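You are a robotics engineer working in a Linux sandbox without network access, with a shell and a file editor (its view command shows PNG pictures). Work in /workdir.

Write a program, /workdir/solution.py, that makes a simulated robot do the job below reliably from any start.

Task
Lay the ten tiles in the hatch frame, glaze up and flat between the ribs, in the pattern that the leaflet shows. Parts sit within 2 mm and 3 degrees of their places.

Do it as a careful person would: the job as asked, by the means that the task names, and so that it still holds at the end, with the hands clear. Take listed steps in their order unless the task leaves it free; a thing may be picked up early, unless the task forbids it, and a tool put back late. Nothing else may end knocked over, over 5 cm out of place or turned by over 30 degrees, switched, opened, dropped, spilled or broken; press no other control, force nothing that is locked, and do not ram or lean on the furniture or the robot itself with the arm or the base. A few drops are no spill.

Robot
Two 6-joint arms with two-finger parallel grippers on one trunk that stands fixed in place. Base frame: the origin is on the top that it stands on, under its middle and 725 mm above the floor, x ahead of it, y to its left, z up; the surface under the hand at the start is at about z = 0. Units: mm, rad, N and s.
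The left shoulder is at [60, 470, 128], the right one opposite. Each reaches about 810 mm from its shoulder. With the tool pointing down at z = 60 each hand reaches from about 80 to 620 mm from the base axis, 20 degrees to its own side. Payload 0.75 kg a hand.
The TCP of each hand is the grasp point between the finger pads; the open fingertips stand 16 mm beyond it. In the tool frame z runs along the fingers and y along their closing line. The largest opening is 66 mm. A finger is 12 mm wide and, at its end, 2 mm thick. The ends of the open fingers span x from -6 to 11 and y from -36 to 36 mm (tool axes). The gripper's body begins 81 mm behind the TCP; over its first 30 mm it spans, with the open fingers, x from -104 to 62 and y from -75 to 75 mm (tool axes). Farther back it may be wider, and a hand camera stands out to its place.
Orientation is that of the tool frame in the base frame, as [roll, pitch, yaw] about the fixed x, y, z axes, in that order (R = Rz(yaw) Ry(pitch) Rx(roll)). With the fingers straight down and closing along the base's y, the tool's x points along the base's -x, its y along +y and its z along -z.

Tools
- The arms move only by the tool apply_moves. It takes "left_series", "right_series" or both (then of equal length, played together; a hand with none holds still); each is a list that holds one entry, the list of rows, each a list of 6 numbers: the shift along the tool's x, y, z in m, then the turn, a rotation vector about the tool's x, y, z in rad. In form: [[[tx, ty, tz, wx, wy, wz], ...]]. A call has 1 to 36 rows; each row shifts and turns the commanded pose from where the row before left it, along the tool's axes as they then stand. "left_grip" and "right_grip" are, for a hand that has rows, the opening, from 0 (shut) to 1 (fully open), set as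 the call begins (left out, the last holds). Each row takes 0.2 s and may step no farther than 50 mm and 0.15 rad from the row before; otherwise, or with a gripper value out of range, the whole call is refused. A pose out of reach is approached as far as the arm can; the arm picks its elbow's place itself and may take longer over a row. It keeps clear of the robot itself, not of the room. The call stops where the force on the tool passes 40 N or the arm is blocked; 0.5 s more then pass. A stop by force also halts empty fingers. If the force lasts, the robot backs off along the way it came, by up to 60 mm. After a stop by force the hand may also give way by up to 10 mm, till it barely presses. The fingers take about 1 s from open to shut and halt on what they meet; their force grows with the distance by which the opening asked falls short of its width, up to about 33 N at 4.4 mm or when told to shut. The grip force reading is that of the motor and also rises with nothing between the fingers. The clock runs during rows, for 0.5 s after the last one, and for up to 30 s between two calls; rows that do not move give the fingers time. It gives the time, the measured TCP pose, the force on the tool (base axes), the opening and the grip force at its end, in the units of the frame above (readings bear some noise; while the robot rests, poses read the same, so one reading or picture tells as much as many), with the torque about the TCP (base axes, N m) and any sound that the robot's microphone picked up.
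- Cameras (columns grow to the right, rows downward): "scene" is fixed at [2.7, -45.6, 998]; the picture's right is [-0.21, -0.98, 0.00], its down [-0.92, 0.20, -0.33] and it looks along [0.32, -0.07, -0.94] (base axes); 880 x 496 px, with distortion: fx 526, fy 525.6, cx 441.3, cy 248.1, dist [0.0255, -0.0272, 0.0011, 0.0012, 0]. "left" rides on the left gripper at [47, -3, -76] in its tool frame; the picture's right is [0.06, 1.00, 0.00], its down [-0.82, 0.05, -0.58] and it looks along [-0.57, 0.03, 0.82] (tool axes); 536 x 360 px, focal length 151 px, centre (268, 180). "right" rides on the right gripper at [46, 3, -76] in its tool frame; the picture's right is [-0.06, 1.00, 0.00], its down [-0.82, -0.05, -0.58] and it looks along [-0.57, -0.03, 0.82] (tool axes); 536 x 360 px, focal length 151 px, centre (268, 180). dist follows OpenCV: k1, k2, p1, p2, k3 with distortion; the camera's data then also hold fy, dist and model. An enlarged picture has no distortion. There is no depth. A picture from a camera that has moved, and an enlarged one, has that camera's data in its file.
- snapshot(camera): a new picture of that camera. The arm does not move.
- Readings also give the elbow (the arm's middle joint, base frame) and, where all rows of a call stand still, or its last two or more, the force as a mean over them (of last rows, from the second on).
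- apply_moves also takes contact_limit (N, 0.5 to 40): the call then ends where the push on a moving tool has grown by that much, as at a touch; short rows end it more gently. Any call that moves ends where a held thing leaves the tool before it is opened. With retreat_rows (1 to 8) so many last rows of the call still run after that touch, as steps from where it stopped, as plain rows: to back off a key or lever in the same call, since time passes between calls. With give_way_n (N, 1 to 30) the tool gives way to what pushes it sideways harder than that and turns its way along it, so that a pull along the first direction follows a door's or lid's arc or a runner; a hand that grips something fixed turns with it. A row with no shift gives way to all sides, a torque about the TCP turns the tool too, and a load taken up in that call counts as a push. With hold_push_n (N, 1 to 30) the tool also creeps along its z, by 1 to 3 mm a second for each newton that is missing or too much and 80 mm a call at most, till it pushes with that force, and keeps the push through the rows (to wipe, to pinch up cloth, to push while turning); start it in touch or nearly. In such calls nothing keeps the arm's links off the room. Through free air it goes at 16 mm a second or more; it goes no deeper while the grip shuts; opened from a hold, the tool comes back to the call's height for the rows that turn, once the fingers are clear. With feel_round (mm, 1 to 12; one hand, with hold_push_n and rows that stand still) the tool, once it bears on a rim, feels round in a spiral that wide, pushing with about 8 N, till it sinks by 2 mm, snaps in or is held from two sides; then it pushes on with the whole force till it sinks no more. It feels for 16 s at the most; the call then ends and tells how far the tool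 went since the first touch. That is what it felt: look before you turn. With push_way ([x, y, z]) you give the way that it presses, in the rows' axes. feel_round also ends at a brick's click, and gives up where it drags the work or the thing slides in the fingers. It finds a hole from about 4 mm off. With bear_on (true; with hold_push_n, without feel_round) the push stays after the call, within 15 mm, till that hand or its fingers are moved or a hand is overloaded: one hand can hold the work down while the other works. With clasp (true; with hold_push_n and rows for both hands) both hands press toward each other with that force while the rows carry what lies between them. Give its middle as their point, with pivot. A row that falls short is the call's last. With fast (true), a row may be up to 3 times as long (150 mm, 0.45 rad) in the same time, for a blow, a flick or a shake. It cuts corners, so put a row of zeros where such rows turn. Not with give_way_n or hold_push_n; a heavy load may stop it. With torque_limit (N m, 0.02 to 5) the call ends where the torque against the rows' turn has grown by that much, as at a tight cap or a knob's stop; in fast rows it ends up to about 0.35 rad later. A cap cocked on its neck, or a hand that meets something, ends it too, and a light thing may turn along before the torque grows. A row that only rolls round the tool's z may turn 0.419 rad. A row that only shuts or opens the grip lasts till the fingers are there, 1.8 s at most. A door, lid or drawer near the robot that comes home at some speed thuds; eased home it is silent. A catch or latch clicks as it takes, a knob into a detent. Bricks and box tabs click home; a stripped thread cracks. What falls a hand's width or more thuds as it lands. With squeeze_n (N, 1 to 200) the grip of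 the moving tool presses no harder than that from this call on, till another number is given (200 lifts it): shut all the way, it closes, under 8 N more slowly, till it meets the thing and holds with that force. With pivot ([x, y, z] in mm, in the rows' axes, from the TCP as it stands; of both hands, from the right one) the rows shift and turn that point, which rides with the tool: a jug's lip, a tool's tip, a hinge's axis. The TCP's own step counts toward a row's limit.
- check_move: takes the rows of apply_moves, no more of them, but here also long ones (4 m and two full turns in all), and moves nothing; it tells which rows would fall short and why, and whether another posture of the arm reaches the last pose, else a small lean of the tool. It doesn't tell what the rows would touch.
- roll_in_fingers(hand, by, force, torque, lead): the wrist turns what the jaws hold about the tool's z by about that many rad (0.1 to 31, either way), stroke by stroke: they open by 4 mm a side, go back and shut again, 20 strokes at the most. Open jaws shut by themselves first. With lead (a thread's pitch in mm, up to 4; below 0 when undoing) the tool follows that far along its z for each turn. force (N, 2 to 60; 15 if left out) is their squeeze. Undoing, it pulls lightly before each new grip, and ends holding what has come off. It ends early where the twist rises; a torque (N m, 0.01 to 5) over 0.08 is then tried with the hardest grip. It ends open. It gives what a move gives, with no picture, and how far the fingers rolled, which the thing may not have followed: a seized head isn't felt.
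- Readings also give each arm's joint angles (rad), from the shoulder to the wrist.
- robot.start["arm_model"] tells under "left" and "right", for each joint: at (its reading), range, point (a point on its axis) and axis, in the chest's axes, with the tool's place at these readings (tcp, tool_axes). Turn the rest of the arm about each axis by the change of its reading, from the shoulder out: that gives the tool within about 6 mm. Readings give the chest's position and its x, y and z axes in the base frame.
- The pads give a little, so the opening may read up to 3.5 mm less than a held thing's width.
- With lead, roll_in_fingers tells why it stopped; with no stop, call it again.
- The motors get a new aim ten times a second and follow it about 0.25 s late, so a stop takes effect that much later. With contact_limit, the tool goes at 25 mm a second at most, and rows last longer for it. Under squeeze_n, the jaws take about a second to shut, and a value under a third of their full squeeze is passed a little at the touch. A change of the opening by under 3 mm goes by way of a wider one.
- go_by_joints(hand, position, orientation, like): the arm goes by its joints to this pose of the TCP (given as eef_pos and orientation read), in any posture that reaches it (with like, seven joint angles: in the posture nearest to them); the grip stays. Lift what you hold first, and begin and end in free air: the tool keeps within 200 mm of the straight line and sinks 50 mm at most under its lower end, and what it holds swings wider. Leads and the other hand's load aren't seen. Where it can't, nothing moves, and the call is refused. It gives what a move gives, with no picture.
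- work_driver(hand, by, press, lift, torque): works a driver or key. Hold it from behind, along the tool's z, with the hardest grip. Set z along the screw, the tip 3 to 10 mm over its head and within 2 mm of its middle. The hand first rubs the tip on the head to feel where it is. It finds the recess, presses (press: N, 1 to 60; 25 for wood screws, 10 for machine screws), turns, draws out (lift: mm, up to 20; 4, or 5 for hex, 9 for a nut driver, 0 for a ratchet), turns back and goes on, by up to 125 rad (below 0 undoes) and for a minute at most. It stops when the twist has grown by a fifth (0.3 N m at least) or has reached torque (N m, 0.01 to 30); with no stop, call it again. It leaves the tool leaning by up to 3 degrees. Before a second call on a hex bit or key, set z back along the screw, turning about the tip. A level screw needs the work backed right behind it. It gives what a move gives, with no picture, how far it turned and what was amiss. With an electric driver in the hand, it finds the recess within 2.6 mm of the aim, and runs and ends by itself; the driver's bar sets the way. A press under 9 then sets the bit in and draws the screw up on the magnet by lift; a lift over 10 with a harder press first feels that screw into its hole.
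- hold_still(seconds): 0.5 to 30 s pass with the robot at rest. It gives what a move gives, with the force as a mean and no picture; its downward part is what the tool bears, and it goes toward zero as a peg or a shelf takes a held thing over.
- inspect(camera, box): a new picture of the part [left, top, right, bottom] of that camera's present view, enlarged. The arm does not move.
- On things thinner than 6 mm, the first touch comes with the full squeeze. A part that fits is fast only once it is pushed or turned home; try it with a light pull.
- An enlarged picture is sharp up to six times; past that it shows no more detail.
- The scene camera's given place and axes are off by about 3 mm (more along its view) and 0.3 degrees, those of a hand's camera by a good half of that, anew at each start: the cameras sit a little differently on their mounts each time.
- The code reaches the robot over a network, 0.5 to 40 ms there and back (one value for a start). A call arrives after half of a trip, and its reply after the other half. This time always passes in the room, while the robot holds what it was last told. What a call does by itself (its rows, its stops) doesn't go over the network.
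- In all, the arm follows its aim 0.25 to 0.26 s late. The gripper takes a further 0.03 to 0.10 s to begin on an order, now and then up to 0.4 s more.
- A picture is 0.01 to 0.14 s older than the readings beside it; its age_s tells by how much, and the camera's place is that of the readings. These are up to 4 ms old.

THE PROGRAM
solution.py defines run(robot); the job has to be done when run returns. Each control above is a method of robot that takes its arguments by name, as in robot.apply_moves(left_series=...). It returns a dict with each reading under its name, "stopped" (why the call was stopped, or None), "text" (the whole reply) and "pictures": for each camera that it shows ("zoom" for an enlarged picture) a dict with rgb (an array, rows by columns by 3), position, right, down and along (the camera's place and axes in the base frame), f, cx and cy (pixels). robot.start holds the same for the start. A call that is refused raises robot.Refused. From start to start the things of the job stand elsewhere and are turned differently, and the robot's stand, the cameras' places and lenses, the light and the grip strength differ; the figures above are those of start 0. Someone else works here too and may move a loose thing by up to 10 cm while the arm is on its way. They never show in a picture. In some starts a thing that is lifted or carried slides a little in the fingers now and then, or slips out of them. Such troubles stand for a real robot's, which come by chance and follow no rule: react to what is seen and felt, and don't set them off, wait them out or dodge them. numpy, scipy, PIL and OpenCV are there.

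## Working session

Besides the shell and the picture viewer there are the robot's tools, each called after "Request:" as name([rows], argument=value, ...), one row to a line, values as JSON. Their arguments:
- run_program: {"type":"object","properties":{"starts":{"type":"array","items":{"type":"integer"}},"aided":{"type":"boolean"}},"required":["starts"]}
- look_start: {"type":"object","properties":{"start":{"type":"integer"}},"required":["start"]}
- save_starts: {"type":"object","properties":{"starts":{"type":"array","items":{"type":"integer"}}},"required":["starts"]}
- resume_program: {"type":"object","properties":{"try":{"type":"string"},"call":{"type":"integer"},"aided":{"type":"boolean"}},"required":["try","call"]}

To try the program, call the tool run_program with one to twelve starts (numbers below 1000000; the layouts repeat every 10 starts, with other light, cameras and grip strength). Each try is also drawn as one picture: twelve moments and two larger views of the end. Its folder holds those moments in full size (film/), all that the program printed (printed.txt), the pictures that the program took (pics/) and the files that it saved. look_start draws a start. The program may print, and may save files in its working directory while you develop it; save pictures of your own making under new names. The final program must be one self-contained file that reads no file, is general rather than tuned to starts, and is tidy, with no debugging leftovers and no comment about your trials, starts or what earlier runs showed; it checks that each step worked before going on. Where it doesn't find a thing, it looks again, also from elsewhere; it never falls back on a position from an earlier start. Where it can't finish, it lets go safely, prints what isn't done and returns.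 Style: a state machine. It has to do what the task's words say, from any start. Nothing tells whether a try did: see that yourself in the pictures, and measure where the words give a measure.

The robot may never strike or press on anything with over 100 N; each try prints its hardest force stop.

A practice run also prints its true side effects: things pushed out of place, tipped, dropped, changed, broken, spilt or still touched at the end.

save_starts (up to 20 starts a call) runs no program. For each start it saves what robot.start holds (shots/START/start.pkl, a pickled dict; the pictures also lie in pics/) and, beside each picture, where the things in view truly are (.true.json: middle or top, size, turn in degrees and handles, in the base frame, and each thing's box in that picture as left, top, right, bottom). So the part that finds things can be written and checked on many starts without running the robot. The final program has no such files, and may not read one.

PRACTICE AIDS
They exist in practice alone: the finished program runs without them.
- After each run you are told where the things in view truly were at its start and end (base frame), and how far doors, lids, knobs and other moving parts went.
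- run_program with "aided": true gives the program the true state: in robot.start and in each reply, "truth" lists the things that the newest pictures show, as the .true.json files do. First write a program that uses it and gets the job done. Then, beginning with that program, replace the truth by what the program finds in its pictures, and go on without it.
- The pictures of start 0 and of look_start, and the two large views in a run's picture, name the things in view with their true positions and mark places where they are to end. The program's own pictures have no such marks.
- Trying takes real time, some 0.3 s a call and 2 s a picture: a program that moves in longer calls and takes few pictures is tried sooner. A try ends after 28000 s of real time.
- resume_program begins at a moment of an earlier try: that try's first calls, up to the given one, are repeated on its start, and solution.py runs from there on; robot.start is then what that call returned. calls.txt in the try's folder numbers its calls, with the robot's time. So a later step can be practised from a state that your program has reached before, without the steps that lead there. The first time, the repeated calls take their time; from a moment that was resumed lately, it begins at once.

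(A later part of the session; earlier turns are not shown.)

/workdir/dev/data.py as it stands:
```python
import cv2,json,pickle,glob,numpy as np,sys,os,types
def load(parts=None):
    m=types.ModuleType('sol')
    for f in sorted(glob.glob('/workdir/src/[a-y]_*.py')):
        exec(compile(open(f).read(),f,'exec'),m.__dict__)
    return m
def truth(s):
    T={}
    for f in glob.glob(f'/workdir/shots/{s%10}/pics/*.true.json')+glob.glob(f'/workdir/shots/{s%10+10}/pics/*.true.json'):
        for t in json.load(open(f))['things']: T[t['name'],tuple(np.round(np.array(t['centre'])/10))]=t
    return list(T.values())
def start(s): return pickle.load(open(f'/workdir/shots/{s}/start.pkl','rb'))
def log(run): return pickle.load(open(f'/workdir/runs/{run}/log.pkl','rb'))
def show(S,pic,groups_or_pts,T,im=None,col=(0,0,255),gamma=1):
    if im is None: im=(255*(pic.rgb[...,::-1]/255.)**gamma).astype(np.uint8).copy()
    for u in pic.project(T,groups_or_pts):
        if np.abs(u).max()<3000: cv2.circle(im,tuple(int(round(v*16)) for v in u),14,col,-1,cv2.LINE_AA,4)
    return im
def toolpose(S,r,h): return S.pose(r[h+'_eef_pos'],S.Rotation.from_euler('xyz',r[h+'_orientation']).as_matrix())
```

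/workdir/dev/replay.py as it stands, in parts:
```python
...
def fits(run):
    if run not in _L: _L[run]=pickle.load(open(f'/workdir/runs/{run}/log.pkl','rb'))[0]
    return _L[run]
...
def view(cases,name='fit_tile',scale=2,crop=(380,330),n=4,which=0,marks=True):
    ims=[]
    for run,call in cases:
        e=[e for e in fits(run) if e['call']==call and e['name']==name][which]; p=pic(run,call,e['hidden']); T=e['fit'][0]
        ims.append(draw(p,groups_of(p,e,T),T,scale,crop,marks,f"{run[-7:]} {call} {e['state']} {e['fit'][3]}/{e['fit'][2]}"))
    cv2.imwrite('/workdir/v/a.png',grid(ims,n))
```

Request:
run_program(starts=[2310,125,128,130,131,133,134,136,139,61,62,68], aided=true)

```text
start 2310: the program ran to its end; ended at 1204 s after 787 calls; force stops 0; side effects: none; picture: runs/026_start2310/film.png
truly, at the start (base frame, mm): hatch frame middle [294.0, -190.0, 7.0], turned -88.0 degrees; long tile middle [260.0, -356.0, 5.0], turned 5.0 degrees; long tile middle [522.0, 86.0, 5.0], turned -60.0 degrees; long tile middle [469.0, -467.0, 5.0], turned -67.0 degrees; long tile middle [266.0, -13.0, 5.0], turned 25.0 degrees; square tile middle [211.0, -460.0, 5.0], turned -70.0 degrees; square tile middle [287.0, 184.0, 5.0], turned -63.0 degrees; narrow tile middle [351.0, 94.0, 5.0], turned -97.0 degrees; narrow tile middle [375.0, -346.0, 5.0], turned 15.0 degrees; narrow tile middle [181.0, 125.0, 5.0], turned 17.0 degrees; narrow tile middle [380.0, -445.0, 5.0], turned -12.0 degrees; leaflet middle [667.0, -254.0, 133.0], turned -86.0 degrees
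truly, at the end (base frame, mm): hatch frame middle [294.0, -190.0, 7.0], turned -88.0 degrees; long tile middle [340.0, -240.0, 13.0], turned 92.0 degrees; long tile middle [232.0, -141.0, 13.0], turned -88.0 degrees; long tile middle [309.0, -112.0, 13.0], turned 2.0 degrees; long tile middle [261.0, -269.0, 13.0], turned 2.0 degrees; square tile middle [285.0, -164.0, 13.0], turned 2.0 degrees; square tile middle [286.0, -216.0, 13.0], turned 2.0 degrees; narrow tile middle [349.0, -163.0, 13.0], turned 92.0 degrees; narrow tile middle [235.0, -231.0, 13.0], turned -178.0 degrees; narrow tile middle [323.0, -163.0, 13.0], turned -88.0 degrees; narrow tile middle [234.0, -205.0, 13.0], turned 1.0 degrees
grasp was interrupted: stopped in row 5 (right hand): the held thing left the tool; the commanded pose is now the measured one
grasp was interrupted: stopped in row 5 (left hand): the held thing left the tool; the commanded pose is now the measured one
All ten tiles are laid.

start 125: the program ran to its end; ended at 1032 s after 639 calls; force stops 0; side effects: none; picture: runs/026_start125/film.png
truly, at the start (base frame, mm): hatch frame middle [305.0, -189.0, 7.0], turned -94.0 degrees; long tile middle [289.0, -378.0, 5.0], turned -5.0 degrees; long tile middle [423.0, 185.0, 5.0], turned -53.0 degrees; long tile middle [467.0, -527.0, 5.0], turned -90.0 degrees; long tile middle [314.0, 40.0, 5.0], turned 28.0 degrees; square tile middle [214.0, -488.0, 5.0], turned -49.0 degrees; square tile middle [291.0, 139.0, 5.0], turned -83.0 degrees; narrow tile middle [459.0, 70.0, 5.0], turned -105.0 degrees; narrow tile middle [489.0, -358.0, 5.0], turned 26.0 degrees; narrow tile middle [290.0, 257.0, 5.0], turned -26.0 degrees; narrow tile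 middle [283.0, -560.0, 5.0], turned -8.0 degrees; leaflet middle [659.0, -221.0, 133.0], turned -89.0 degrees
truly, at the end (base frame, mm): hatch frame middle [305.0, -189.0, 7.0], turned -94.0 degrees; long tile middle [248.0, -134.0, 13.0], turned 86.0 degrees; long tile middle [345.0, -244.0, 13.0], turned 86.0 degrees; long tile middle [328.0, -113.0, 13.0], turned -4.0 degrees; long tile middle [265.0, -265.0, 13.0], turned -4.0 degrees; square tile middle [298.0, -163.0, 13.0], turned 86.0 degrees; square tile middle [295.0, -215.0, 13.0], turned 86.0 degrees; narrow tile middle [363.0, -168.0, 13.0], turned -94.0 degrees; narrow tile middle [337.0, -166.0, 13.0], turned 86.0 degrees; narrow tile middle [242.0, -224.0, 13.0], turned 176.0 degrees; narrow tile middle [244.0, -199.0, 13.0], turned 176.0 degrees
All ten tiles are laid.

start 128: the program ran to its end; ended at 780 s after 410 calls; force stops 0; side effects: none; picture: runs/026_start128/film.png
truly, at the start (base frame, mm): hatch frame middle [351.0, -144.0, 7.0], turned -98.0 degrees; long tile middle [162.0, -330.0, 5.0], turned -2.0 degrees; long tile middle [525.0, 144.0, 5.0], turned -101.0 degrees; long tile middle [488.0, -403.0, 5.0], turned -92.0 degrees; long tile middle [272.0, 32.0, 5.0], turned -1.0 degrees; square tile middle [266.0, -433.0, 5.0], turned -110.0 degrees; square tile middle [422.0, 185.0, 5.0], turned -119.0 degrees; narrow tile middle [460.0, 21.0, 5.0], turned -77.0 degrees; narrow tile middle [402.0, -398.0, 5.0], turned -27.0 degrees; narrow tile middle [281.0, 201.0, 5.0], turned 14.0 degrees; narrow tile middle [370.0, -515.0, 5.0], turned 25.0 degrees; leaflet middle [641.0, -235.0, 133.0], turned -92.0 degrees
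truly, at the end (base frame, mm): hatch frame middle [351.0, -144.0, 7.0], turned -98.0 degrees; long tile middle [162.0, -330.0, 5.0], turned -2.0 degrees; long tile middle [525.0, 144.0, 5.0], turned -101.0 degrees; long tile middle [468.0, -640.0, 5.0], turned -95.0 degrees; long tile middle [379.0, -68.0, 13.0], turned -8.0 degrees; square tile middle [346.0, -116.0, 13.0], turned -8.0 degrees; square tile middle [422.0, 185.0, 5.0], turned -119.0 degrees; narrow tile middle [290.0, -148.0, 13.0], turned -8.0 degrees; narrow tile middle [384.0, -122.0, 13.0], turned 83.0 degrees; narrow tile middle [286.0, -174.0, 13.0], turned 172.0 degrees; narrow tile middle [411.0, -125.0, 13.0], turned -97.0 degrees
Not done: no tile was seen seated for yellow at (26, 0), teal at (52, 52), teal at (-52, -52), cream at (78, -26)

start 130: the program ran to its end; ended at 1160 s after 754 calls; force stops 0; side effects: none; picture: runs/026_start130/film.png
truly, at the start (base frame, mm): hatch frame middle [294.0, -190.0, 7.0], turned -88.0 degrees; long tile middle [260.0, -356.0, 5.0], turned 5.0 degrees; long tile middle [522.0, 86.0, 5.0], turned -60.0 degrees; long tile middle [469.0, -467.0, 5.0], turned -67.0 degrees; long tile middle [266.0, -13.0, 5.0], turned 25.0 degrees; square tile middle [211.0, -460.0, 5.0], turned -70.0 degrees; square tile middle [287.0, 184.0, 5.0], turned -63.0 degrees; narrow tile middle [351.0, 94.0, 5.0], turned -97.0 degrees; narrow tile middle [375.0, -346.0, 5.0], turned 15.0 degrees; narrow tile middle [181.0, 125.0, 5.0], turned 17.0 degrees; narrow tile middle [380.0, -445.0, 5.0], turned -12.0 degrees
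truly, at the end (base frame, mm): hatch frame middle [292.0, -191.0, 7.0], turned -89.0 degrees; long tile middle [337.0, -242.0, 13.0], turned -88.0 degrees; long tile middle [231.0, -141.0, 13.0], turned 91.0 degrees; long tile middle [308.0, -113.0, 13.0], turned 1.0 degrees; long tile middle [260.0, -270.0, 13.0], turned 1.0 degrees; square tile middle [283.0, -166.0, 13.0], turned 1.0 degrees; square tile middle [284.0, -217.0, 13.0], turned 1.0 degrees; narrow tile middle [349.0, -163.0, 13.0], turned -89.0 degrees; narrow tile middle [233.0, -231.0, 13.0], turned 1.0 degrees; narrow tile middle [322.0, -165.0, 13.0], turned -88.0 degrees; narrow tile middle [232.0, -206.0, 13.0], turned 1.0 degrees
All ten tiles are laid.

start 131: the program ran to its end; ended at 1171 s after 786 calls; force stops 0; side effects: none; picture: runs/026_start131/film.png
truly, at the start (base frame, mm): hatch frame middle [279.0, -131.0, 7.0], turned -94.0 degrees; long tile middle [244.0, -306.0, 5.0], turned -14.0 degrees; long tile middle [521.0, 135.0, 5.0], turned -57.0 degrees; long tile middle [413.0, -519.0, 5.0], turned -69.0 degrees; long tile middle [183.0, 68.0, 5.0], turned -5.0 degrees; square tile middle [320.0, -490.0, 5.0], turned -75.0 degrees; square tile middle [334.0, 123.0, 5.0], turned -95.0 degrees; narrow tile middle [412.0, 84.0, 5.0], turned -52.0 degrees; narrow tile middle [352.0, -360.0, 5.0], turned 25.0 degrees; narrow tile middle [208.0, 192.0, 5.0], turned -1.0 degrees; narrow tile middle [266.0, -559.0, 5.0], turned 33.0 degrees; leaflet middle [623.0, -213.0, 133.0], turned -108.0 degrees
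truly, at the end (base frame, mm): hatch frame middle [279.0, -131.0, 7.0], turned -94.0 degrees; long tile middle [223.0, -75.0, 13.0], turned 85.0 degrees; long tile middle [318.0, -187.0, 13.0], turned -94.0 degrees; long tile middle [238.0, -206.0, 13.0], turned -5.0 degrees; long tile middle [303.0, -55.0, 13.0], turned -4.0 degrees; square tile middle [273.0, -105.0, 13.0], turned -5.0 degrees; square tile middle [268.0, -157.0, 13.0], turned -5.0 degrees; narrow tile middle [338.0, -110.0, 13.0], turned 86.0 degrees; narrow tile middle [216.0, -165.0, 13.0], turned -4.0 degrees; narrow tile middle [311.0, -108.0, 13.0], turned -95.0 degrees; narrow tile middle [218.0, -139.0, 13.0], turned 176.0 degrees
set_down was interrupted: stopped in row 5 (right hand): the held thing left the tool; the commanded pose is now the measured one
All ten tiles are laid.

start 133: the program ran to its end; ended at 639 s after 364 calls; force stops 0; side effects: none; picture: runs/026_start133/film.png
truly, at the start (base frame, mm): hatch frame middle [289.0, -176.0, 7.0], turned -110.0 degrees; long tile middle [193.0, -386.0, 5.0], turned 12.0 degrees; long tile middle [473.0, 170.0, 5.0], turned -91.0 degrees; long tile middle [409.0, -482.0, 5.0], turned -116.0 degrees; long tile middle [175.0, 59.0, 5.0], turned 7.0 degrees; square tile middle [297.0, -396.0, 5.0], turned -54.0 degrees; square tile middle [383.0, 164.0, 5.0], turned -82.0 degrees; narrow tile middle [351.0, 34.0, 5.0], turned -53.0 degrees; narrow tile middle [472.0, -252.0, 5.0], turned -10.0 degrees; narrow tile middle [388.0, 274.0, 5.0], turned -24.0 degrees; narrow tile middle [373.0, -588.0, 5.0], turned 11.0 degrees; leaflet middle [660.0, -281.0, 133.0], turned -83.0 degrees
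truly, at the end (base frame, mm): hatch frame middle [288.0, -177.0, 7.0], turned -110.0 degrees; long tile middle [193.0, -386.0, 5.0], turned 12.0 degrees; long tile middle [473.0, 170.0, 5.0], turned -91.0 degrees; long tile middle [331.0, -110.0, 13.0], turned -20.0 degrees; long tile middle [175.0, 59.0, 5.0], turned 7.0 degrees; square tile middle [289.0, -150.0, 13.0], turned -20.0 degrees; square tile middle [383.0, 164.0, 5.0], turned -82.0 degrees; narrow tile middle [227.0, -168.0, 13.0], turned -20.0 degrees; narrow tile middle [325.0, -164.0, 13.0], turned -110.0 degrees; narrow tile middle [218.0, -193.0, 13.0], turned 160.0 degrees; narrow tile middle [350.0, -172.0, 13.0], turned 70.0 degrees; leaflet middle [660.0, -281.0, 133.0], turned -83.0 degrees
Not done: no tile was seen seated for yellow at (26, 0), teal at (52, 52), teal at (-52, -52), cream at (78, -26)

start 134: the program ran to its end; ended at 1449 s after 963 calls; force stops 0; side effects: none; picture: runs/026_start134/film.png
truly, at the start (base frame, mm): hatch frame middle [358.0, 73.0, 7.0], turned -124.0 degrees; long tile middle [152.0, -33.0, 5.0], turned -11.0 degrees; long tile middle [478.0, 437.0, 5.0], turned -95.0 degrees; long tile middle [430.0, -255.0, 5.0], turned -85.0 degrees; long tile middle [211.0, 272.0, 5.0], turned -2.0 degrees; square tile middle [278.0, -145.0, 5.0], turned -57.0 degrees; square tile middle [257.0, 432.0, 5.0], turned -95.0 degrees; narrow tile middle [483.0, 329.0, 5.0], turned -96.0 degrees; narrow tile middle [487.0, -107.0, 5.0], turned -31.0 degrees; narrow tile middle [341.0, 505.0, 5.0], turned 8.0 degrees; narrow tile middle [184.0, -248.0, 5.0], turned -22.0 degrees
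truly, at the end (base frame, mm): hatch frame middle [358.0, 73.0, 7.0], turned -124.0 degrees; long tile middle [337.0, 150.0, 13.0], turned -124.0 degrees; long tile middle [366.0, 6.0, 13.0], turned 56.0 degrees; long tile middle [416.0, 128.0, 13.0], turned -34.0 degrees; long tile middle [287.0, 27.0, 13.0], turned 146.0 degrees; square tile middle [366.0, 99.0, 13.0], turned -34.0 degrees; square tile middle [337.0, 57.0, 13.0], turned -123.0 degrees; narrow tile middle [420.0, 63.0, 13.0], turned -124.0 degrees; narrow tile middle [287.0, 74.0, 13.0], turned -34.0 degrees; narrow tile middle [398.0, 78.0, 13.0], turned -124.0 degrees; narrow tile middle [301.0, 96.0, 13.0], turned 146.0 degrees
All ten tiles are laid.

start 136: the program ran to its end; ended at 1652 s after 786 calls; force stops 0; side effects: none; picture: runs/026_start136/film.png
truly, at the start (base frame, mm): hatch frame middle [329.0, 67.0, 7.0], turned -102.0 degrees; long tile middle [284.0, -122.0, 5.0], turned 7.0 degrees; long tile middle [487.0, 330.0, 5.0], turned -74.0 degrees; long tile middle [505.0, -148.0, 5.0], turned -89.0 degrees; long tile middle [137.0, 249.0, 5.0], turned 30.0 degrees; square tile middle [350.0, -223.0, 5.0], turned -84.0 degrees; square tile middle [358.0, 400.0, 5.0], turned -106.0 degrees; narrow tile middle [372.0, 258.0, 5.0], turned -110.0 degrees; narrow tile middle [415.0, -133.0, 5.0], turned -3.0 degrees; narrow tile middle [302.0, 488.0, 5.0], turned 25.0 degrees; narrow tile middle [447.0, -315.0, 5.0], turned -16.0 degrees; leaflet middle [678.0, 19.0, 133.0], turned -88.0 degrees
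truly, at the end (base frame, mm): hatch frame middle [330.0, 64.0, 7.0], turned -101.0 degrees; long tile middle [284.0, -122.0, 5.0], turned 7.0 degrees; long tile middle [487.0, 330.0, 5.0], turned -74.0 degrees; long tile middle [505.0, -148.0, 5.0], turned -89.0 degrees; long tile middle [362.0, 137.0, 13.0], turned 169.0 degrees; square tile middle [326.0, 90.0, 13.0], turned -11.0 degrees; square tile middle [358.0, 400.0, 5.0], turned -106.0 degrees; narrow tile middle [391.0, 78.0, 13.0], turned -101.0 degrees; narrow tile middle [264.0, 36.0, 13.0], turned -11.0 degrees; narrow tile middle [365.0, 83.0, 13.0], turned 79.0 degrees; narrow tile middle [267.0, 52.0, 21.0], turned -11.0 degrees
topple was interrupted: out of reach
set_down was interrupted: stopped in row 11 (right hand): the held thing left the tool; the commanded pose is now the measured one
Not done: no tile was seen seated for black at (13, -52), yellow at (26, 0), teal at (52, 52), teal at (-52, -52), cream at (78, -26)

start 139: the program ran to its end; ended at 1034 s after 539 calls; force stops 0; side effects: none; picture: runs/026_start139/film.png
truly, at the start (base frame, mm): hatch frame middle [335.0, -118.0, 7.0], turned -92.0 degrees; long tile middle [395.0, -291.0, 5.0], turned -2.0 degrees; long tile middle [454.0, 200.0, 5.0], turned -91.0 degrees; long tile middle [394.0, -533.0, 5.0], turned -81.0 degrees; long tile middle [153.0, 52.0, 5.0], turned -13.0 degrees; square tile middle [269.0, -408.0, 5.0], turned -87.0 degrees; square tile middle [177.0, 177.0, 5.0], turned -114.0 degrees; narrow tile middle [318.0, 129.0, 5.0], turned -119.0 degrees; narrow tile middle [421.0, -375.0, 5.0], turned -23.0 degrees; narrow tile middle [354.0, 196.0, 5.0], turned 36.0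 degrees; narrow tile middle [296.0, -597.0, 5.0], turned -4.0 degrees; leaflet middle [614.0, -256.0, 133.0], turned -105.0 degrees
truly, at the end (base frame, mm): hatch frame middle [335.0, -118.0, 7.0], turned -92.0 degrees; long tile middle [395.0, -291.0, 5.0], turned -2.0 degrees; long tile middle [454.0, 200.0, 5.0], turned -91.0 degrees; long tile middle [355.0, -40.0, 13.0], turned -2.0 degrees; long tile middle [153.0, 52.0, 5.0], turned -13.0 degrees; square tile middle [326.0, -92.0, 13.0], turned -2.0 degrees; square tile middle [177.0, 177.0, 5.0], turned -114.0 degrees; narrow tile middle [274.0, -129.0, 13.0], turned 178.0 degrees; narrow tile middle [365.0, -93.0, 13.0], turned -92.0 degrees; narrow tile middle [274.0, -155.0, 13.0], turned 178.0 degrees; narrow tile middle [392.0, -93.0, 13.0], turned 88.0 degrees; leaflet middle [614.0, -256.0, 133.0], turned -105.0 degrees
grasp was interrupted: stopped in row 5 (right hand): the held thing left the tool; the commanded pose is now the measured one
Not done: no tile was seen seated for yellow at (26, 0), teal at (52, 52), teal at (-52, -52), cream at (78, -26)

start 61: the program ran to its end; ended at 1290 s after 754 calls; force stops 0; side effects: none; picture: runs/026_start61/film.png
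truly, at the start (base frame, mm): hatch frame middle [279.0, -131.0, 7.0], turned -94.0 degrees; long tile middle [244.0, -306.0, 5.0], turned -14.0 degrees; long tile middle [521.0, 135.0, 5.0], turned -57.0 degrees; long tile middle [413.0, -519.0, 5.0], turned -69.0 degrees; long tile middle [183.0, 68.0, 5.0], turned -5.0 degrees; square tile middle [320.0, -490.0, 5.0], turned -75.0 degrees; square tile middle [334.0, 123.0, 5.0], turned -95.0 degrees; narrow tile middle [412.0, 84.0, 5.0], turned -52.0 degrees; narrow tile middle [352.0, -360.0, 5.0], turned 25.0 degrees; narrow tile middle [208.0, 192.0, 5.0], turned -1.0 degrees; narrow tile middle [266.0, -559.0, 5.0], turned 33.0 degrees; leaflet middle [623.0, -213.0, 133.0], turned -108.0 degrees
truly, at the end (base frame, mm): hatch frame middle [278.0, -132.0, 7.0], turned -95.0 degrees; long tile middle [317.0, -187.0, 13.0], turned -95.0 degrees; long tile middle [222.0, -75.0, 13.0], turned -95.0 degrees; long tile middle [302.0, -56.0, 13.0], turned -5.0 degrees; long tile middle [237.0, -206.0, 13.0], turned -5.0 degrees; square tile middle [272.0, -105.0, 13.0], turned -5.0 degrees; square tile middle [267.0, -157.0, 13.0], turned -96.0 degrees; narrow tile middle [337.0, -110.0, 13.0], turned -95.0 degrees; narrow tile middle [215.0, -165.0, 13.0], turned 175.0 degrees; narrow tile middle [310.0, -108.0, 13.0], turned -95.0 degrees; narrow tile middle [217.0, -139.0, 13.0], turned -5.0 degrees
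set_down was interrupted: a pose was out of reach
set_down was interrupted: stopped in row 27 (left hand): the held thing left the tool; the commanded pose is now the measured one
set_down was interrupted: stopped in row 12 (right hand): the held thing left the tool; the commanded pose is now the measured one
All ten tiles are laid.

start 62: the program ran to its end; ended at 714 s after 406 calls; force stops 0; side effects: none; picture: runs/026_start62/film.png
truly, at the start (base frame, mm): hatch frame middle [315.0, -111.0, 7.0], turned -101.0 degrees; long tile middle [261.0, -310.0, 5.0], turned 7.0 degrees; long tile middle [447.0, 170.0, 5.0], turned -105.0 degrees; long tile middle [419.0, -491.0, 5.0], turned -76.0 degrees; long tile middle [188.0, 75.0, 5.0], turned -4.0 degrees; square tile middle [316.0, -411.0, 5.0], turned -59.0 degrees; square tile middle [334.0, 177.0, 5.0], turned -126.0 degrees; narrow tile middle [274.0, 81.0, 5.0], turned -87.0 degrees; narrow tile middle [430.0, -349.0, 5.0], turned 20.0 degrees; narrow tile middle [198.0, 226.0, 5.0], turned 16.0 degrees; narrow tile middle [307.0, -578.0, 5.0], turned -16.0 degrees; leaflet middle [658.0, -221.0, 133.0], turned -95.0 degrees
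truly, at the end (base frame, mm): hatch frame middle [315.0, -111.0, 7.0], turned -101.0 degrees; long tile middle [261.0, -310.0, 5.0], turned 7.0 degrees; long tile middle [447.0, 170.0, 5.0], turned -105.0 degrees; long tile middle [346.0, -38.0, 13.0], turned -11.0 degrees; long tile middle [188.0, 75.0, 5.0], turned -4.0 degrees; square tile middle [311.0, -85.0, 13.0], turned -11.0 degrees; square tile middle [334.0, 177.0, 5.0], turned -126.0 degrees; narrow tile middle [253.0, -113.0, 13.0], turned -11.0 degrees; narrow tile middle [349.0, -91.0, 13.0], turned -101.0 degrees; narrow tile middle [248.0, -139.0, 13.0], turned 169.0 degrees; narrow tile middle [375.0, -96.0, 13.0], turned 79.0 degrees
Not done: no tile was seen seated for yellow at (26, 0), teal at (52, 52), teal at (-52, -52), cream at (78, -26)

start 68: the program ran to its end; ended at 1177 s after 733 calls; force stops 0; side effects: none; picture: runs/026_start68/film.png
truly, at the start (base frame, mm): hatch frame middle [351.0, -144.0, 7.0], turned -98.0 degrees; long tile middle [162.0, -330.0, 5.0], turned -2.0 degrees; long tile middle [525.0, 144.0, 5.0], turned -101.0 degrees; long tile middle [488.0, -403.0, 5.0], turned -92.0 degrees; long tile middle [272.0, 32.0, 5.0], turned -1.0 degrees; square tile middle [266.0, -433.0, 5.0], turned -110.0 degrees; square tile middle [422.0, 185.0, 5.0], turned -119.0 degrees; narrow tile middle [460.0, 21.0, 5.0], turned -77.0 degrees; narrow tile middle [402.0, -398.0, 5.0], turned -27.0 degrees; narrow tile middle [281.0, 201.0, 5.0], turned 14.0 degrees; narrow tile middle [370.0, -515.0, 5.0], turned 25.0 degrees; leaflet middle [641.0, -235.0, 133.0], turned -92.0 degrees
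truly, at the end (base frame, mm): hatch frame middle [351.0, -144.0, 7.0], turned -98.0 degrees; long tile middle [388.0, -201.0, 13.0], turned 82.0 degrees; long tile middle [298.0, -84.0, 13.0], turned -98.0 degrees; long tile middle [379.0, -69.0, 13.0], turned 173.0 degrees; long tile middle [307.0, -216.0, 13.0], turned -8.0 degrees; square tile middle [346.0, -117.0, 13.0], turned -8.0 degrees; square tile middle [339.0, -168.0, 13.0], turned 83.0 degrees; narrow tile middle [411.0, -125.0, 13.0], turned -98.0 degrees; narrow tile middle [286.0, -174.0, 13.0], turned 172.0 degrees; narrow tile middle [384.0, -122.0, 13.0], turned -97.0 degrees; narrow tile middle [290.0, -149.0, 13.0], turned -7.0 degrees
set_down was interrupted: stopped in row 5 (right hand): the held thing left the tool; the commanded pose is now the measured one
set_down was interrupted: stopped in row 22 (right hand): the held thing left the tool; the commanded pose is now the measured one
carry_over was interrupted: stopped in row 21 (right hand): the held thing left the tool; the commanded pose is now the measured one
recover was interrupted: stopped in row 1 (right hand): the held thing left the tool; the commanded pose is now the measured one
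All ten tiles are laid.
```

```bash
cd /workdir; python3 dev/story.py 026_start136 026_start134 026_start130 026_start61 026_start139 026_start68| cut -c1-700
```

```text
== 026_start136 spoil@0 survey@0 spoil@10
11 37s black(-26,65): Ar49 g turn_over@21 topple@26 seek_tile@30 Ar^49 g blocked@40 turn_over@42 topple@47 seek_tile@51 Al23 g c lay(4) [1.2/0.7?] rub [0.5/0.3] spoil@91
91 174s red(-26,39): Al49 g blocked@99 spoil@100 Ar49 g turn_over@115 seek_tile@120 Al49 g c lay(3) [0.8/-0.0] spoil@151
152 273s red(39,-52): Ar49 topple@154 seek_tile@158 spoil@160 Ar49 g turn_over@171 seek_tile@176 Ar23 topple@180 seek_tile@184 Ar23 g c lay(3) [0.7/0.2] spoil@210
210 365s black(13,-52): Ar49 g topple@226 recover@226 survey@228 Ar49 seek_tile@248 Ar49 seek_tile@255 survey@260 Al49 Al49 Al49(9) g c lay blocked@307(3) set_back@308 c lay blocked@317(3) set_back@318 c lay blocked@327(3) set_back@328 down blal [0.5/1.3] redl [1.0/-0.2] redl [0.8/0.0] Al49 g c lay(2) [0.7/-2.8 RIDE90/31?] rub blocked@387 [2.5/-2.4 RIDE90/31?] rub blocked@398 [2.8/-2.4 RIDE90/31?] rub [n0 2.4/-0.8 RIDE117/33?] Al49 Al^23 seek_tile@421 Al^49 seek_tile@426 survey@431 Al49 survey@451 Al49 seek_tile@471 survey@476 Al49 seek_tile@497 survey@502 Al49 survey@522 Ar49 seek_tile@541 survey@547 spoil@564
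565 1279s cream(-78,26): Al g turn_over@582 topple@587 seek_tile@594 Al^ g turn_over@608 topple@613 seek_tile@619 Al g c lay(3) [0.6/0.4] spoil@657
658 1434s blue(-26,0): Ar g turn_over@668 topple@673 seek_tile@676 Ar^ g turn_over@688 topple@693 seek_tile@697 Ar g down STOP@708:slip recover@708 seek_tile@711 Ar Ar g down Al g c lay(5) [0.3/-0.2]
 786 1652 real 2150 cpu 132
== 026_start134 spoil@0 survey@0
10 24s yellow(26,0): Al g down spoil@18 Al Al g c lay(3) [0.6/-0.4]
57 106s blue(-26,0): Ar g down spoil@69 Ar Al g c lay(3) [0.3/-0.2]
108 194s black(-26,65): Ar49 g down spoil@116 Al23 seek_tile@127 Al23 g c lay recover@149 set_back@152 c lay(3) [0.8/1.0?] rub [1.7/0.3?] rub [0.5/0.6]
188 326s red(-26,39): Al49 g down spoil@201 Ar23 Ar49 g down Al23 g c lay(3) [0.7/0.6]
261 456s red(39,-52): Ar23 g down spoil@274 Al23 g c lay(6) [0.4/0.5]
332 564s black(13,-52): Al49 g down spoil@351 Al49 g c lay(2) recover@383 set_back@386 c lay(1) recover@392 set_back@395 c lay(3) recover@410 set_back@413 down yell [0.6/-0.2] blul [0.4/-0.1] blal [0.2/1.1] redl [0.6/0.9] redl [0.3/0.3] Al49 g c lay(1) recover@471 set_back@474 c lay(2) recover@483 set_back@486 c lay(4) [0.7/1.0?] rub [0.7/0.9]
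516 799s teal(52,52): Al g down spoil@530 Al Al g c lay(6) [0.4/0.4]
585 905s teal(-52,-52): Al g down spoil@602 Al Al g c lay(4) [1.1/-0.0]
655 989s cream(-78,26): Al g down spoil@663 Ar g down Al g Ar g down Al g c lay(4) [0.4/-0.0]
783 1174s cream(78,-26): Al g down spoil@814 Al g c lay(5) [0.4/0.4]
867 1286s review@867 yell [0.4/-0.0] blul [0.5/-0.2] blal [0.8/2.3] redl [0.5/0.8] redl [0.3/0.7] blal [0.2/3.2?] rub [1.0/3.2?] rub [1.1/3.2?] rub [0.9/2.7] teal [0.5/0.2] teal [0.7/0.1] crel [0.5/0.3] crel [0.3/0.1]
962 1442s review@962
 963 1449 real 2142 cpu 105
== 026_start130 spoil@0 survey@0
23 85s yellow(26,0): Al g down spoil@33 Ar Ar g c lay(2) [0.3/-0.2]
71 158s blue(-26,0): Ar g down spoil@81 Ar g c lay(3) [0.4/-0.1]
119 227s black(-26,65): Ar49 g down spoil@127 Al23 g down Ar49 g c lay(5) [0.6/0.1?] rub [0.5/0.1]
204 354s red(-26,39): Ar49 g down spoil@214 Ar49 Al49 g down Ar49 g c lay(2) [0.6/0.6]
265 454s red(39,-52): Ar49 g down spoil@274 Ar23 Ar49 g c lay(4) [0.3/0.4]
319 529s black(13,-52): Ar49 g down spoil@330 Ar49 Ar23 g c lay(3) [n1 1.0/2.0?] Ar23(3) rub [1.8/4.0?] rub [0.4/1.0]
398 656s teal(52,52): Ar g down spoil@409 Ar g c lay(2) [0.4/0.4]
443 717s teal(-52,-52): Al g Al g blocked@485 Al g down spoil@507 Ar Ar g c lay(3) [0.2/0.3]
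547 861s cream(-78,26): Ar g down spoil@557 Ar Ar g c lay(4) [0.5/0.0]
600 933s cream(78,-26): Ar g down spoil@616 Ar Ar g c lay(4) [0.4/-0.1]
664 1032s review@664 yelr [0.6/-0.0] blur [0.3/0.1] blar [n1 1.1/2.6?] redr [1.0/0.3] redr [0.3/0.3] blar [2.2/1.9?] rub [1.0/0.8] tear [0.6/-0.2] tear [0.2/-0.1] crer [0.3/0.3] crer [0.4/0.2]
740 1126s black(-26,65): Ar23 Ar49(6) rub [0.8/1.5]
753 1156s review@753
 754 1160 real 1709 cpu 97
== 026_start61 spoil@0 survey@0
23 83s yellow(26,0): Al g down spoil@37 Ar Al g down Ar g c lay(5) [0.3/-0.1]
121 225s blue(-26,0): Ar g down spoil@131 Ar Ar g c lay(3) [0.2/-0.0]
166 298s black(-26,65): Ar49 g down spoil@174 Ar23 seek_tile@185 survey@189 Al49 g down Ar49 g c lay(2) [0.8/1.5?] rub [0.4/0.4]
254 470s red(-26,39): Al49 g down spoil@265 Ar49 seek_tile@277 Ar49 g c lay(2) [0.6/0.6]
304 555s red(39,-52): Ar23 seek_tile@306 Ar23 g down spoil@320 recover@325 down Al49 Ar23 g c lay(4) [0.3/0.3]
371 673s black(13,-52): Ar49 g down spoil@383 Ar49 seek_tile@394 survey@398 Ar49 g c lay(3) [0.5/2.7?] rub [1.7/4.0?] rub [1.0/1.5]
450 798s teal(52,52): Ar g down spoil@458 Al seek_tile@469 Ar g c lay(2) [0.5/1.1?] rub [0.5/1.2]
505 900s teal(-52,-52): Al g down spoil@516 STOP@517:slip recover@517 seek_tile@519 Ar g c lay(4) [0.4/0.6]
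553 984s cream(-78,26): Ar g down spoil@564 STOP@565:slip recover@565 seek_tile@568 survey@572 Ar g c lay(3) [0.8/-0.3]
610 1078s cream(78,-26): Ar g blocked@618 Ar g down spoil@630 Ar seek_tile@641 Ar g c lay(3) [1.4/3.7 RIDE2/21?] rub [0.6/0.4]
684 1194s review@684 yelr [0.5/0.1] blur [0.1/-0.0] blar [2.1/2.0?] rub [n1 0.8/0.7] redr [0.8/0.1] redr [0.2/0.8] blar [1.2/1.9] tear [0.3/0.1] tear [0.5/0.3] crer [0.9/-0.2] crer [0.7/0.2]
753 1286s review@753
 754 1290 real 1837 cpu 92
== 026_start139 spoil@0 survey@0 spoil@10
10 27s black(-26,65): Ar49 g turn_over@20 topple@26 seek_tile@30 Ar^49 g turn_over@41 topple@46 seek_tile@50 Ar23 g c lay(3) [1.1/0.5?] rub [0.4/-0.4] spoil@87
88 170s red(-26,39): Al49 g blocked@98 turn_over@100 seek_tile@105 Ar49 g c lay(3) [0.7/0.2] spoil@136
137 256s red(39,-52): Al49 topple@139 seek_tile@144 spoil@146 Al49 g blocked@154 spoil@155 Al49 g blocked@163 turn_over@165 seek_tile@170 Al49 topple@177 seek_tile@181 Al49 g down Ar23 g c lay(3) [0.5/-0.0] spoil@234
235 441s black(13,-52): Al49 g topple@249 seek_tile@253 Ar^23 topple@258 seek_tile@262 Al^49 Al^23 seek_tile@270 Ar49 Al^49 g down Al^49 g blocked@308 turn_over@310 topple@315 seek_tile@319 Al49 g down Ar49 g Ar23 seek_tile@347 Ar49 seek_tile@351 Ar49 g c lay(2) [0.6/1.5?] rub [0.6/1.5] spoil@390
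390 757s cream(-78,26): Ar g turn_over@400 topple@405 seek_tile@409 Ar^ g STOP@420:slip recover@420 seek_tile@422 Ar^ g turn_over@437 topple@442 seek_tile@446 Ar g c lay(3) [0.5/-0.2] spoil@475
475 908s blue(-26,0): Ar g turn_over@483 topple@488 seek_tile@492 Ar^ g turn_over@504 topple@509 seek_tile@513 Ar g c lay(2) [0.5/-0.5]
 539 1034 real 1330 cpu 51
== 026_start68 spoil@0 survey@0
11 35s yellow(26,0): Al g down spoil@23 Ar g c lay(4) [0.5/-0.2]
71 122s blue(-26,0): Ar g down spoil@81 STOP@83:slip recover@83 seek_tile@85 Ar g c lay(5) [0.4/-0.1]
126 206s black(-26,65): Ar23 g down spoil@137 Al23 g down Ar23 g c lay(2) [0.2/0.3?] rub [1.1/0.6]
192 316s red(-26,39): Ar49 g down spoil@204 Ar49 Al49 g down Ar49 g c lay(3) [0.8/0.2]
261 423s red(39,-52): Ar49 g blocked@276 down spoil@278 Al23 seek_tile@291 Ar23 g c lay(4) [0.3/0.3]
324 536s black(13,-52): Ar23 seek_tile@327 Ar49 seek_tile@334 Ar49 g down spoil@357 Ar49 seek_tile@368 Ar49 g c lay(3) [0.3/1.1?] rub [0.7/1.3]
410 676s teal(52,52): Ar g down spoil@422 STOP@424:slip recover@424 seek_tile@427 Ar g blocked@442 Ar g c lay(5) [0.2/-0.4]
480 794s teal(-52,-52): Al g down spoil@490 Ar g c lay(4) [0.7/0.1]
528 873s cream(-78,26): Ar g down spoil@541 Ar g c lay(3) [0.6/-0.0]
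579 944s cream(78,-26): Ar g down spoil@593 Ar Ar g c STOP@618:slip recover@618 STOP@619:slip recover@619 seek_tile@621 Ar Ar(6) g blocked@641 Ar(3) g c lay(2) [0.8/2.7 RIDE1/20?] rub [0.4/0.3]
672 1089s review@672 yelr [0.7/0.2] blur [0.3/0.1] blar [1.0/1.9] redr [1.3/0.4] redr [0.3/0.5] blar [0.8/2.4] tear [0.3/-0.3] tear [0.7/0.1] crer [0.3/0.3] crer [0.2/0.2]
732 1170s review@732
 733 1177 real 1714 cpu 98
```

```bash
cd /workdir; awk '$1>=220 && $1<=228' runs/026_start136/log.txt | cut -c1-200; awk '($1>=145 && $1<=150) || ($1>=378 && $1<=411)' runs/026_start134/log.txt | grep -v "drive\|settle" | cut -c1-170; cd dev; python3 - <<'E'
from replay import *
r='026_start134'
view([(r,c) for c in (149,383,392,410,471,483) if any(e['call']==c and e['name']=='fit_tile' for e in fits(r))],scale=1.5,crop=(500,400),n=3)
E
```

```text
 220   382       drive r [ 0.5  0.2 40.2] miss [-1.4 -0.6 -0.9] at [ 424.9 -376.2   44.3] gap 47.7
 221   386       drive r [-197.5  346.6   10.9] miss [-0.4  0.5 -2.6] at [229.4 -26.6  48.1] gap 47.7
 222   391       drive r [ 68.2 143.8  12.4] miss [ 1.5  1.2 12. ] at [287.9 125.7  66.8] gap 47.7
 223   393       drive r [ -0.4  -2.8 -35.5] miss [-0.4  0.6 -2.2] at [286.  124.9  30.6] gap 47.7
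 224   395       drive r [  0.7  -1.6 -10. ] miss [0.9 0.5 6. ] at [287.2 124.9  28. ] gap 47.7
 226   398       drive r [-1.   2.1 27.2] miss [-0.6 -1.5 -2.4] at [286.2 123.2  50.3] gap 63.0
 226   398 TOPPLE foot [ 287.2  127.2    8.4   -0.    -0.  -105.9] height 23 ODD [('narrow', [280.0, 127.0, 20.0], -14.0, 90)]
 226   398 RECOVER 
 228   401 SURVEY 
 145   266 CARRY_OVER hand in tile [ 0.4  0.   4.9 -0.  -0.2 -0. ] gap 21.8
 147   269     tile 14/21 moved [ 0.2  0.   0.  -0.   0.1  0.1]
 147   269     tile 14/21 moved [ 1.3  0.  -0.7 -0.  -3.8  0. ]
 147   269     frame 140/146 moved [ 2.5  0.  -0.1 -0.4  0.2 -0.1]
 147   269 LAY hand in tile [ 0.3 -0.   4.8  0.  -0.3 -0.1] gap 21.8
 149   270     tile 9/21 moved [ 0.2  0.1 -0.  -0.   0.2  0.1]
 149   270     tile 16/23 moved [-1.  -0.6 -5.1  0.2  1.5 -0.3]
 149   270    surprise 36.5 [-1.  -0.6 -5.1  0.2  1.5 -0.3] sd [0.7 0.4 1.  0.7 1.6 0.7]
 149   270 RECOVER 
 379   632     tile 11/22 moved [ 0.   0.6 -0.1 -0.2 -0.  -0. ]
 379   632     tile 10/21 moved [ 0.   0.2 -1.5  3.7 -0.  -0. ]
 379   632     frame 134/136 moved [-0.6  0.2  0.2 -0.  -0.  -0. ]
 379   632    offset 1.99 14.8 14.9 [-2.  -0.4 14.8  0.   0.1  0.1]
 381   634     tile 9/22 moved [ 0.   0.5 -0.1 -0.1 -0.  -0. ]
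 381   634     tile 9/21 moved [ 0.   0.2 -1.5  3.7 -0.  -0.1]
 381   634     frame 143/145 moved [ 0.2 -0.2  0.1 -0.  -0.   0. ]
 381   634    offset 0.59 15.1 15.2 [-0.6 -0.2 15.2  0.  -0.2 -0.1]
 383   636     tile 3/22 moved [-0.  -0.2  0.   0.1 -0.  -0. ]
 383   636     tile 11/21 moved [ 0.  -2.  -0.1  3.4  0.1  0.2]
 383   636    surprise 19.6 [ 0.  -2.  -0.1  3.4  0.1  0.2] sd [0.5 1.5 2.3 3.5 0.6 0.7]
 383   636 RECOVER 
 386   639     tile 11/22 moved [ 0.   0.5 -0.1 -0.2 -0.  -0.1]
 386   639     tile 11/21 moved [ 0.   0.2 -1.5  3.7 -0.  -0.1]
 386   639 SET_BACK 
 386   639 CARRY_OVER hand in tile [ 0.   0.6  5.6  6.  -6.  89.9] gap 47.9
 388   641     tile 13/22 moved [ 0.   0.5 -0.1 -0.2 -0.  -0.1]
 388   641     tile 13/21 moved [ 0.   0.2 -1.4  3.4 -0.1 -0.1]
 388   641     frame 181/199 moved [ 0.7 -0.  -0.1  0.2 -0.1 -0.1]
 388   641 LAY hand in tile [ 0.   0.6  5.6  6.  -6.  89.9] gap 47.9
 390   643     tile 10/22 moved [ 0.   0.5 -0.1 -0.1 -0.  -0. ]
 390   643     tile 10/21 moved [ 0.   0.2 -1.5  3.6 -0.  -0.1]
 390   643     frame 137/137 moved [-0.8  0.3  0.  -0.1  0.  -0. ]
 390   643    offset 1.03 13.3 13.3 [-1.  -0.6 13.3 -0.1  0.  -0.1]
 392   645     tile 5/22 moved [ 0.  -0.1 -0.   0.1  0.   0. ]
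 392   645     tile 14/24 moved [-0.   2.4 -0.7  2.5 -0.1 -0.3]
 392   645 RECOVER 
 395   648     tile 11/22 moved [ 0.   0.5 -0.1 -0.2 -0.  -0. ]
 395   648     tile 12/21 moved [ 0.   0.2 -1.5  3.6 -0.  -0.1]
 395   648 SET_BACK 
 395   648 CARRY_OVER hand in tile [ 0.   0.6  5.6  6.  -6.  89.9] gap 47.9
 397   650     tile 14/22 moved [ 0.   0.5 -0.1 -0.2 -0.  -0.1]
 397   650     tile 14/21 moved [ 0.   0.1 -1.4  3.4 -0.1 -0.1]
 397   650     frame 191/202 moved [ 0.8 -0.4  0.1  0.2  0.   0.1]
 397   650 LAY hand in tile [ 0.   0.7  5.6  6.  -6.  90. ] gap 47.9
 399   652     tile 9/22 moved [ 0.   0.5 -0.1 -0.1 -0.  -0. ]
 399   652     tile 10/21 moved [ 0.   0.2 -1.5  3.7 -0.  -0.1]
 399   652     frame 132/138 moved [-0.6  0.5 -0.  -0.2 -0.   0. ]
 399   652    offset 0.41 14.0 14.2 [-0.4  0.1 14.1  0.  -0.2 -0.1]
 401   654     tile 11/22 moved [-0.  -1.3  0.3  0.2 -0.  -0. ]
 401   654     tile 11/22 moved [-0.  -0.6  2.6 -3.4  0.   0. ]
 401   654     frame 132/134 moved [-0.1  0.3  0.1  0.  -0.  -0.1]
 401   654    offset 2.28 5.4 5.6 [-0.6 -2.1  5.5  0.5 -0.   0.3]
 405   658     tile 5/22 moved [-0.   0.3 -0.1 -0.1  0.   0. ]
 405   658     tile 9/21 moved [ 0.   2.  -1.  -0.2 -0.1 -0.2]
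 405   658     frame 119/118 moved [ 0.1 -0.3  0.  -0.1 -0.   0.1]
 405   658    offset 1.93 5.9 6.1 [ 0.3  1.9  6.   0.  -0.3 -0.2]
 410   663     tile 3/22 moved [-0.  -0.2  0.   0.1 -0.  -0. ]
 410   663     tile 10/21 moved [ 0.  -2.1  0.1  2.8  0.   0.1]
 410   663 RECOVER 
```

```bash
cd /workdir && ls && ls dev src && wc -l src/*.py && cat dev/build.sh
```

```text
__pycache__
dev
pics
runs
shots
solution.py
src
start0
v
dev:
an1.py
an2.py
an3.py
an4.py
an5.py
an6.py
an7.py
an_post.py
an_post2.py
an_post3.py
an_post4.py
base.py
brief.py
build.sh
data.py
e.py
ends.py
exp_ctl.py
exp_flip.py
exp_map.py
exp_mix.py
exp_off.py
exp_post.py
exp_trunk.py
exp_views.py
fit0.py
foot.py
kin.py
leaf.py
plot.py
replay.py
sol_020.py
src_010
src_014
src_016
src_020
src_024
st1.py
st2.py
st3.py
story.py
sub.py
t.py
t2.py
t3.py
t_back.py
t_black.py
t_blk.py
t_blk2.py
t_blk3.py
t_cal.py
t_check.py
t_check2.py
t_drive.py
t_edge.py
t_empty.py
t_empty2.py
t_empty3.py
t_find.py
t_fing.py
t_frame.py
t_held.py
t_moved.py
t_plan.py
t_res.py
t_soft.py
t_stand.py
t_tile.py
t_view.py
verify020.py

src:
a_geom.py
b_find.py
c_fit.py
d_arm.py
e_plan.py
f_job.py
  180 src/a_geom.py
  178 src/b_find.py
  333 src/c_fit.py
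  404 src/d_arm.py
  234 src/e_plan.py
  633 src/f_job.py
 1962 total
#!/bin/bash
# build.sh [footer ...]
cd /workdir; cat src/[a-y]_*.py "$@" > solution.py; python3 -m py_compile solution.py && python3 -m pyflakes solution.py 2>/dev/null; wc -l solution.py
```

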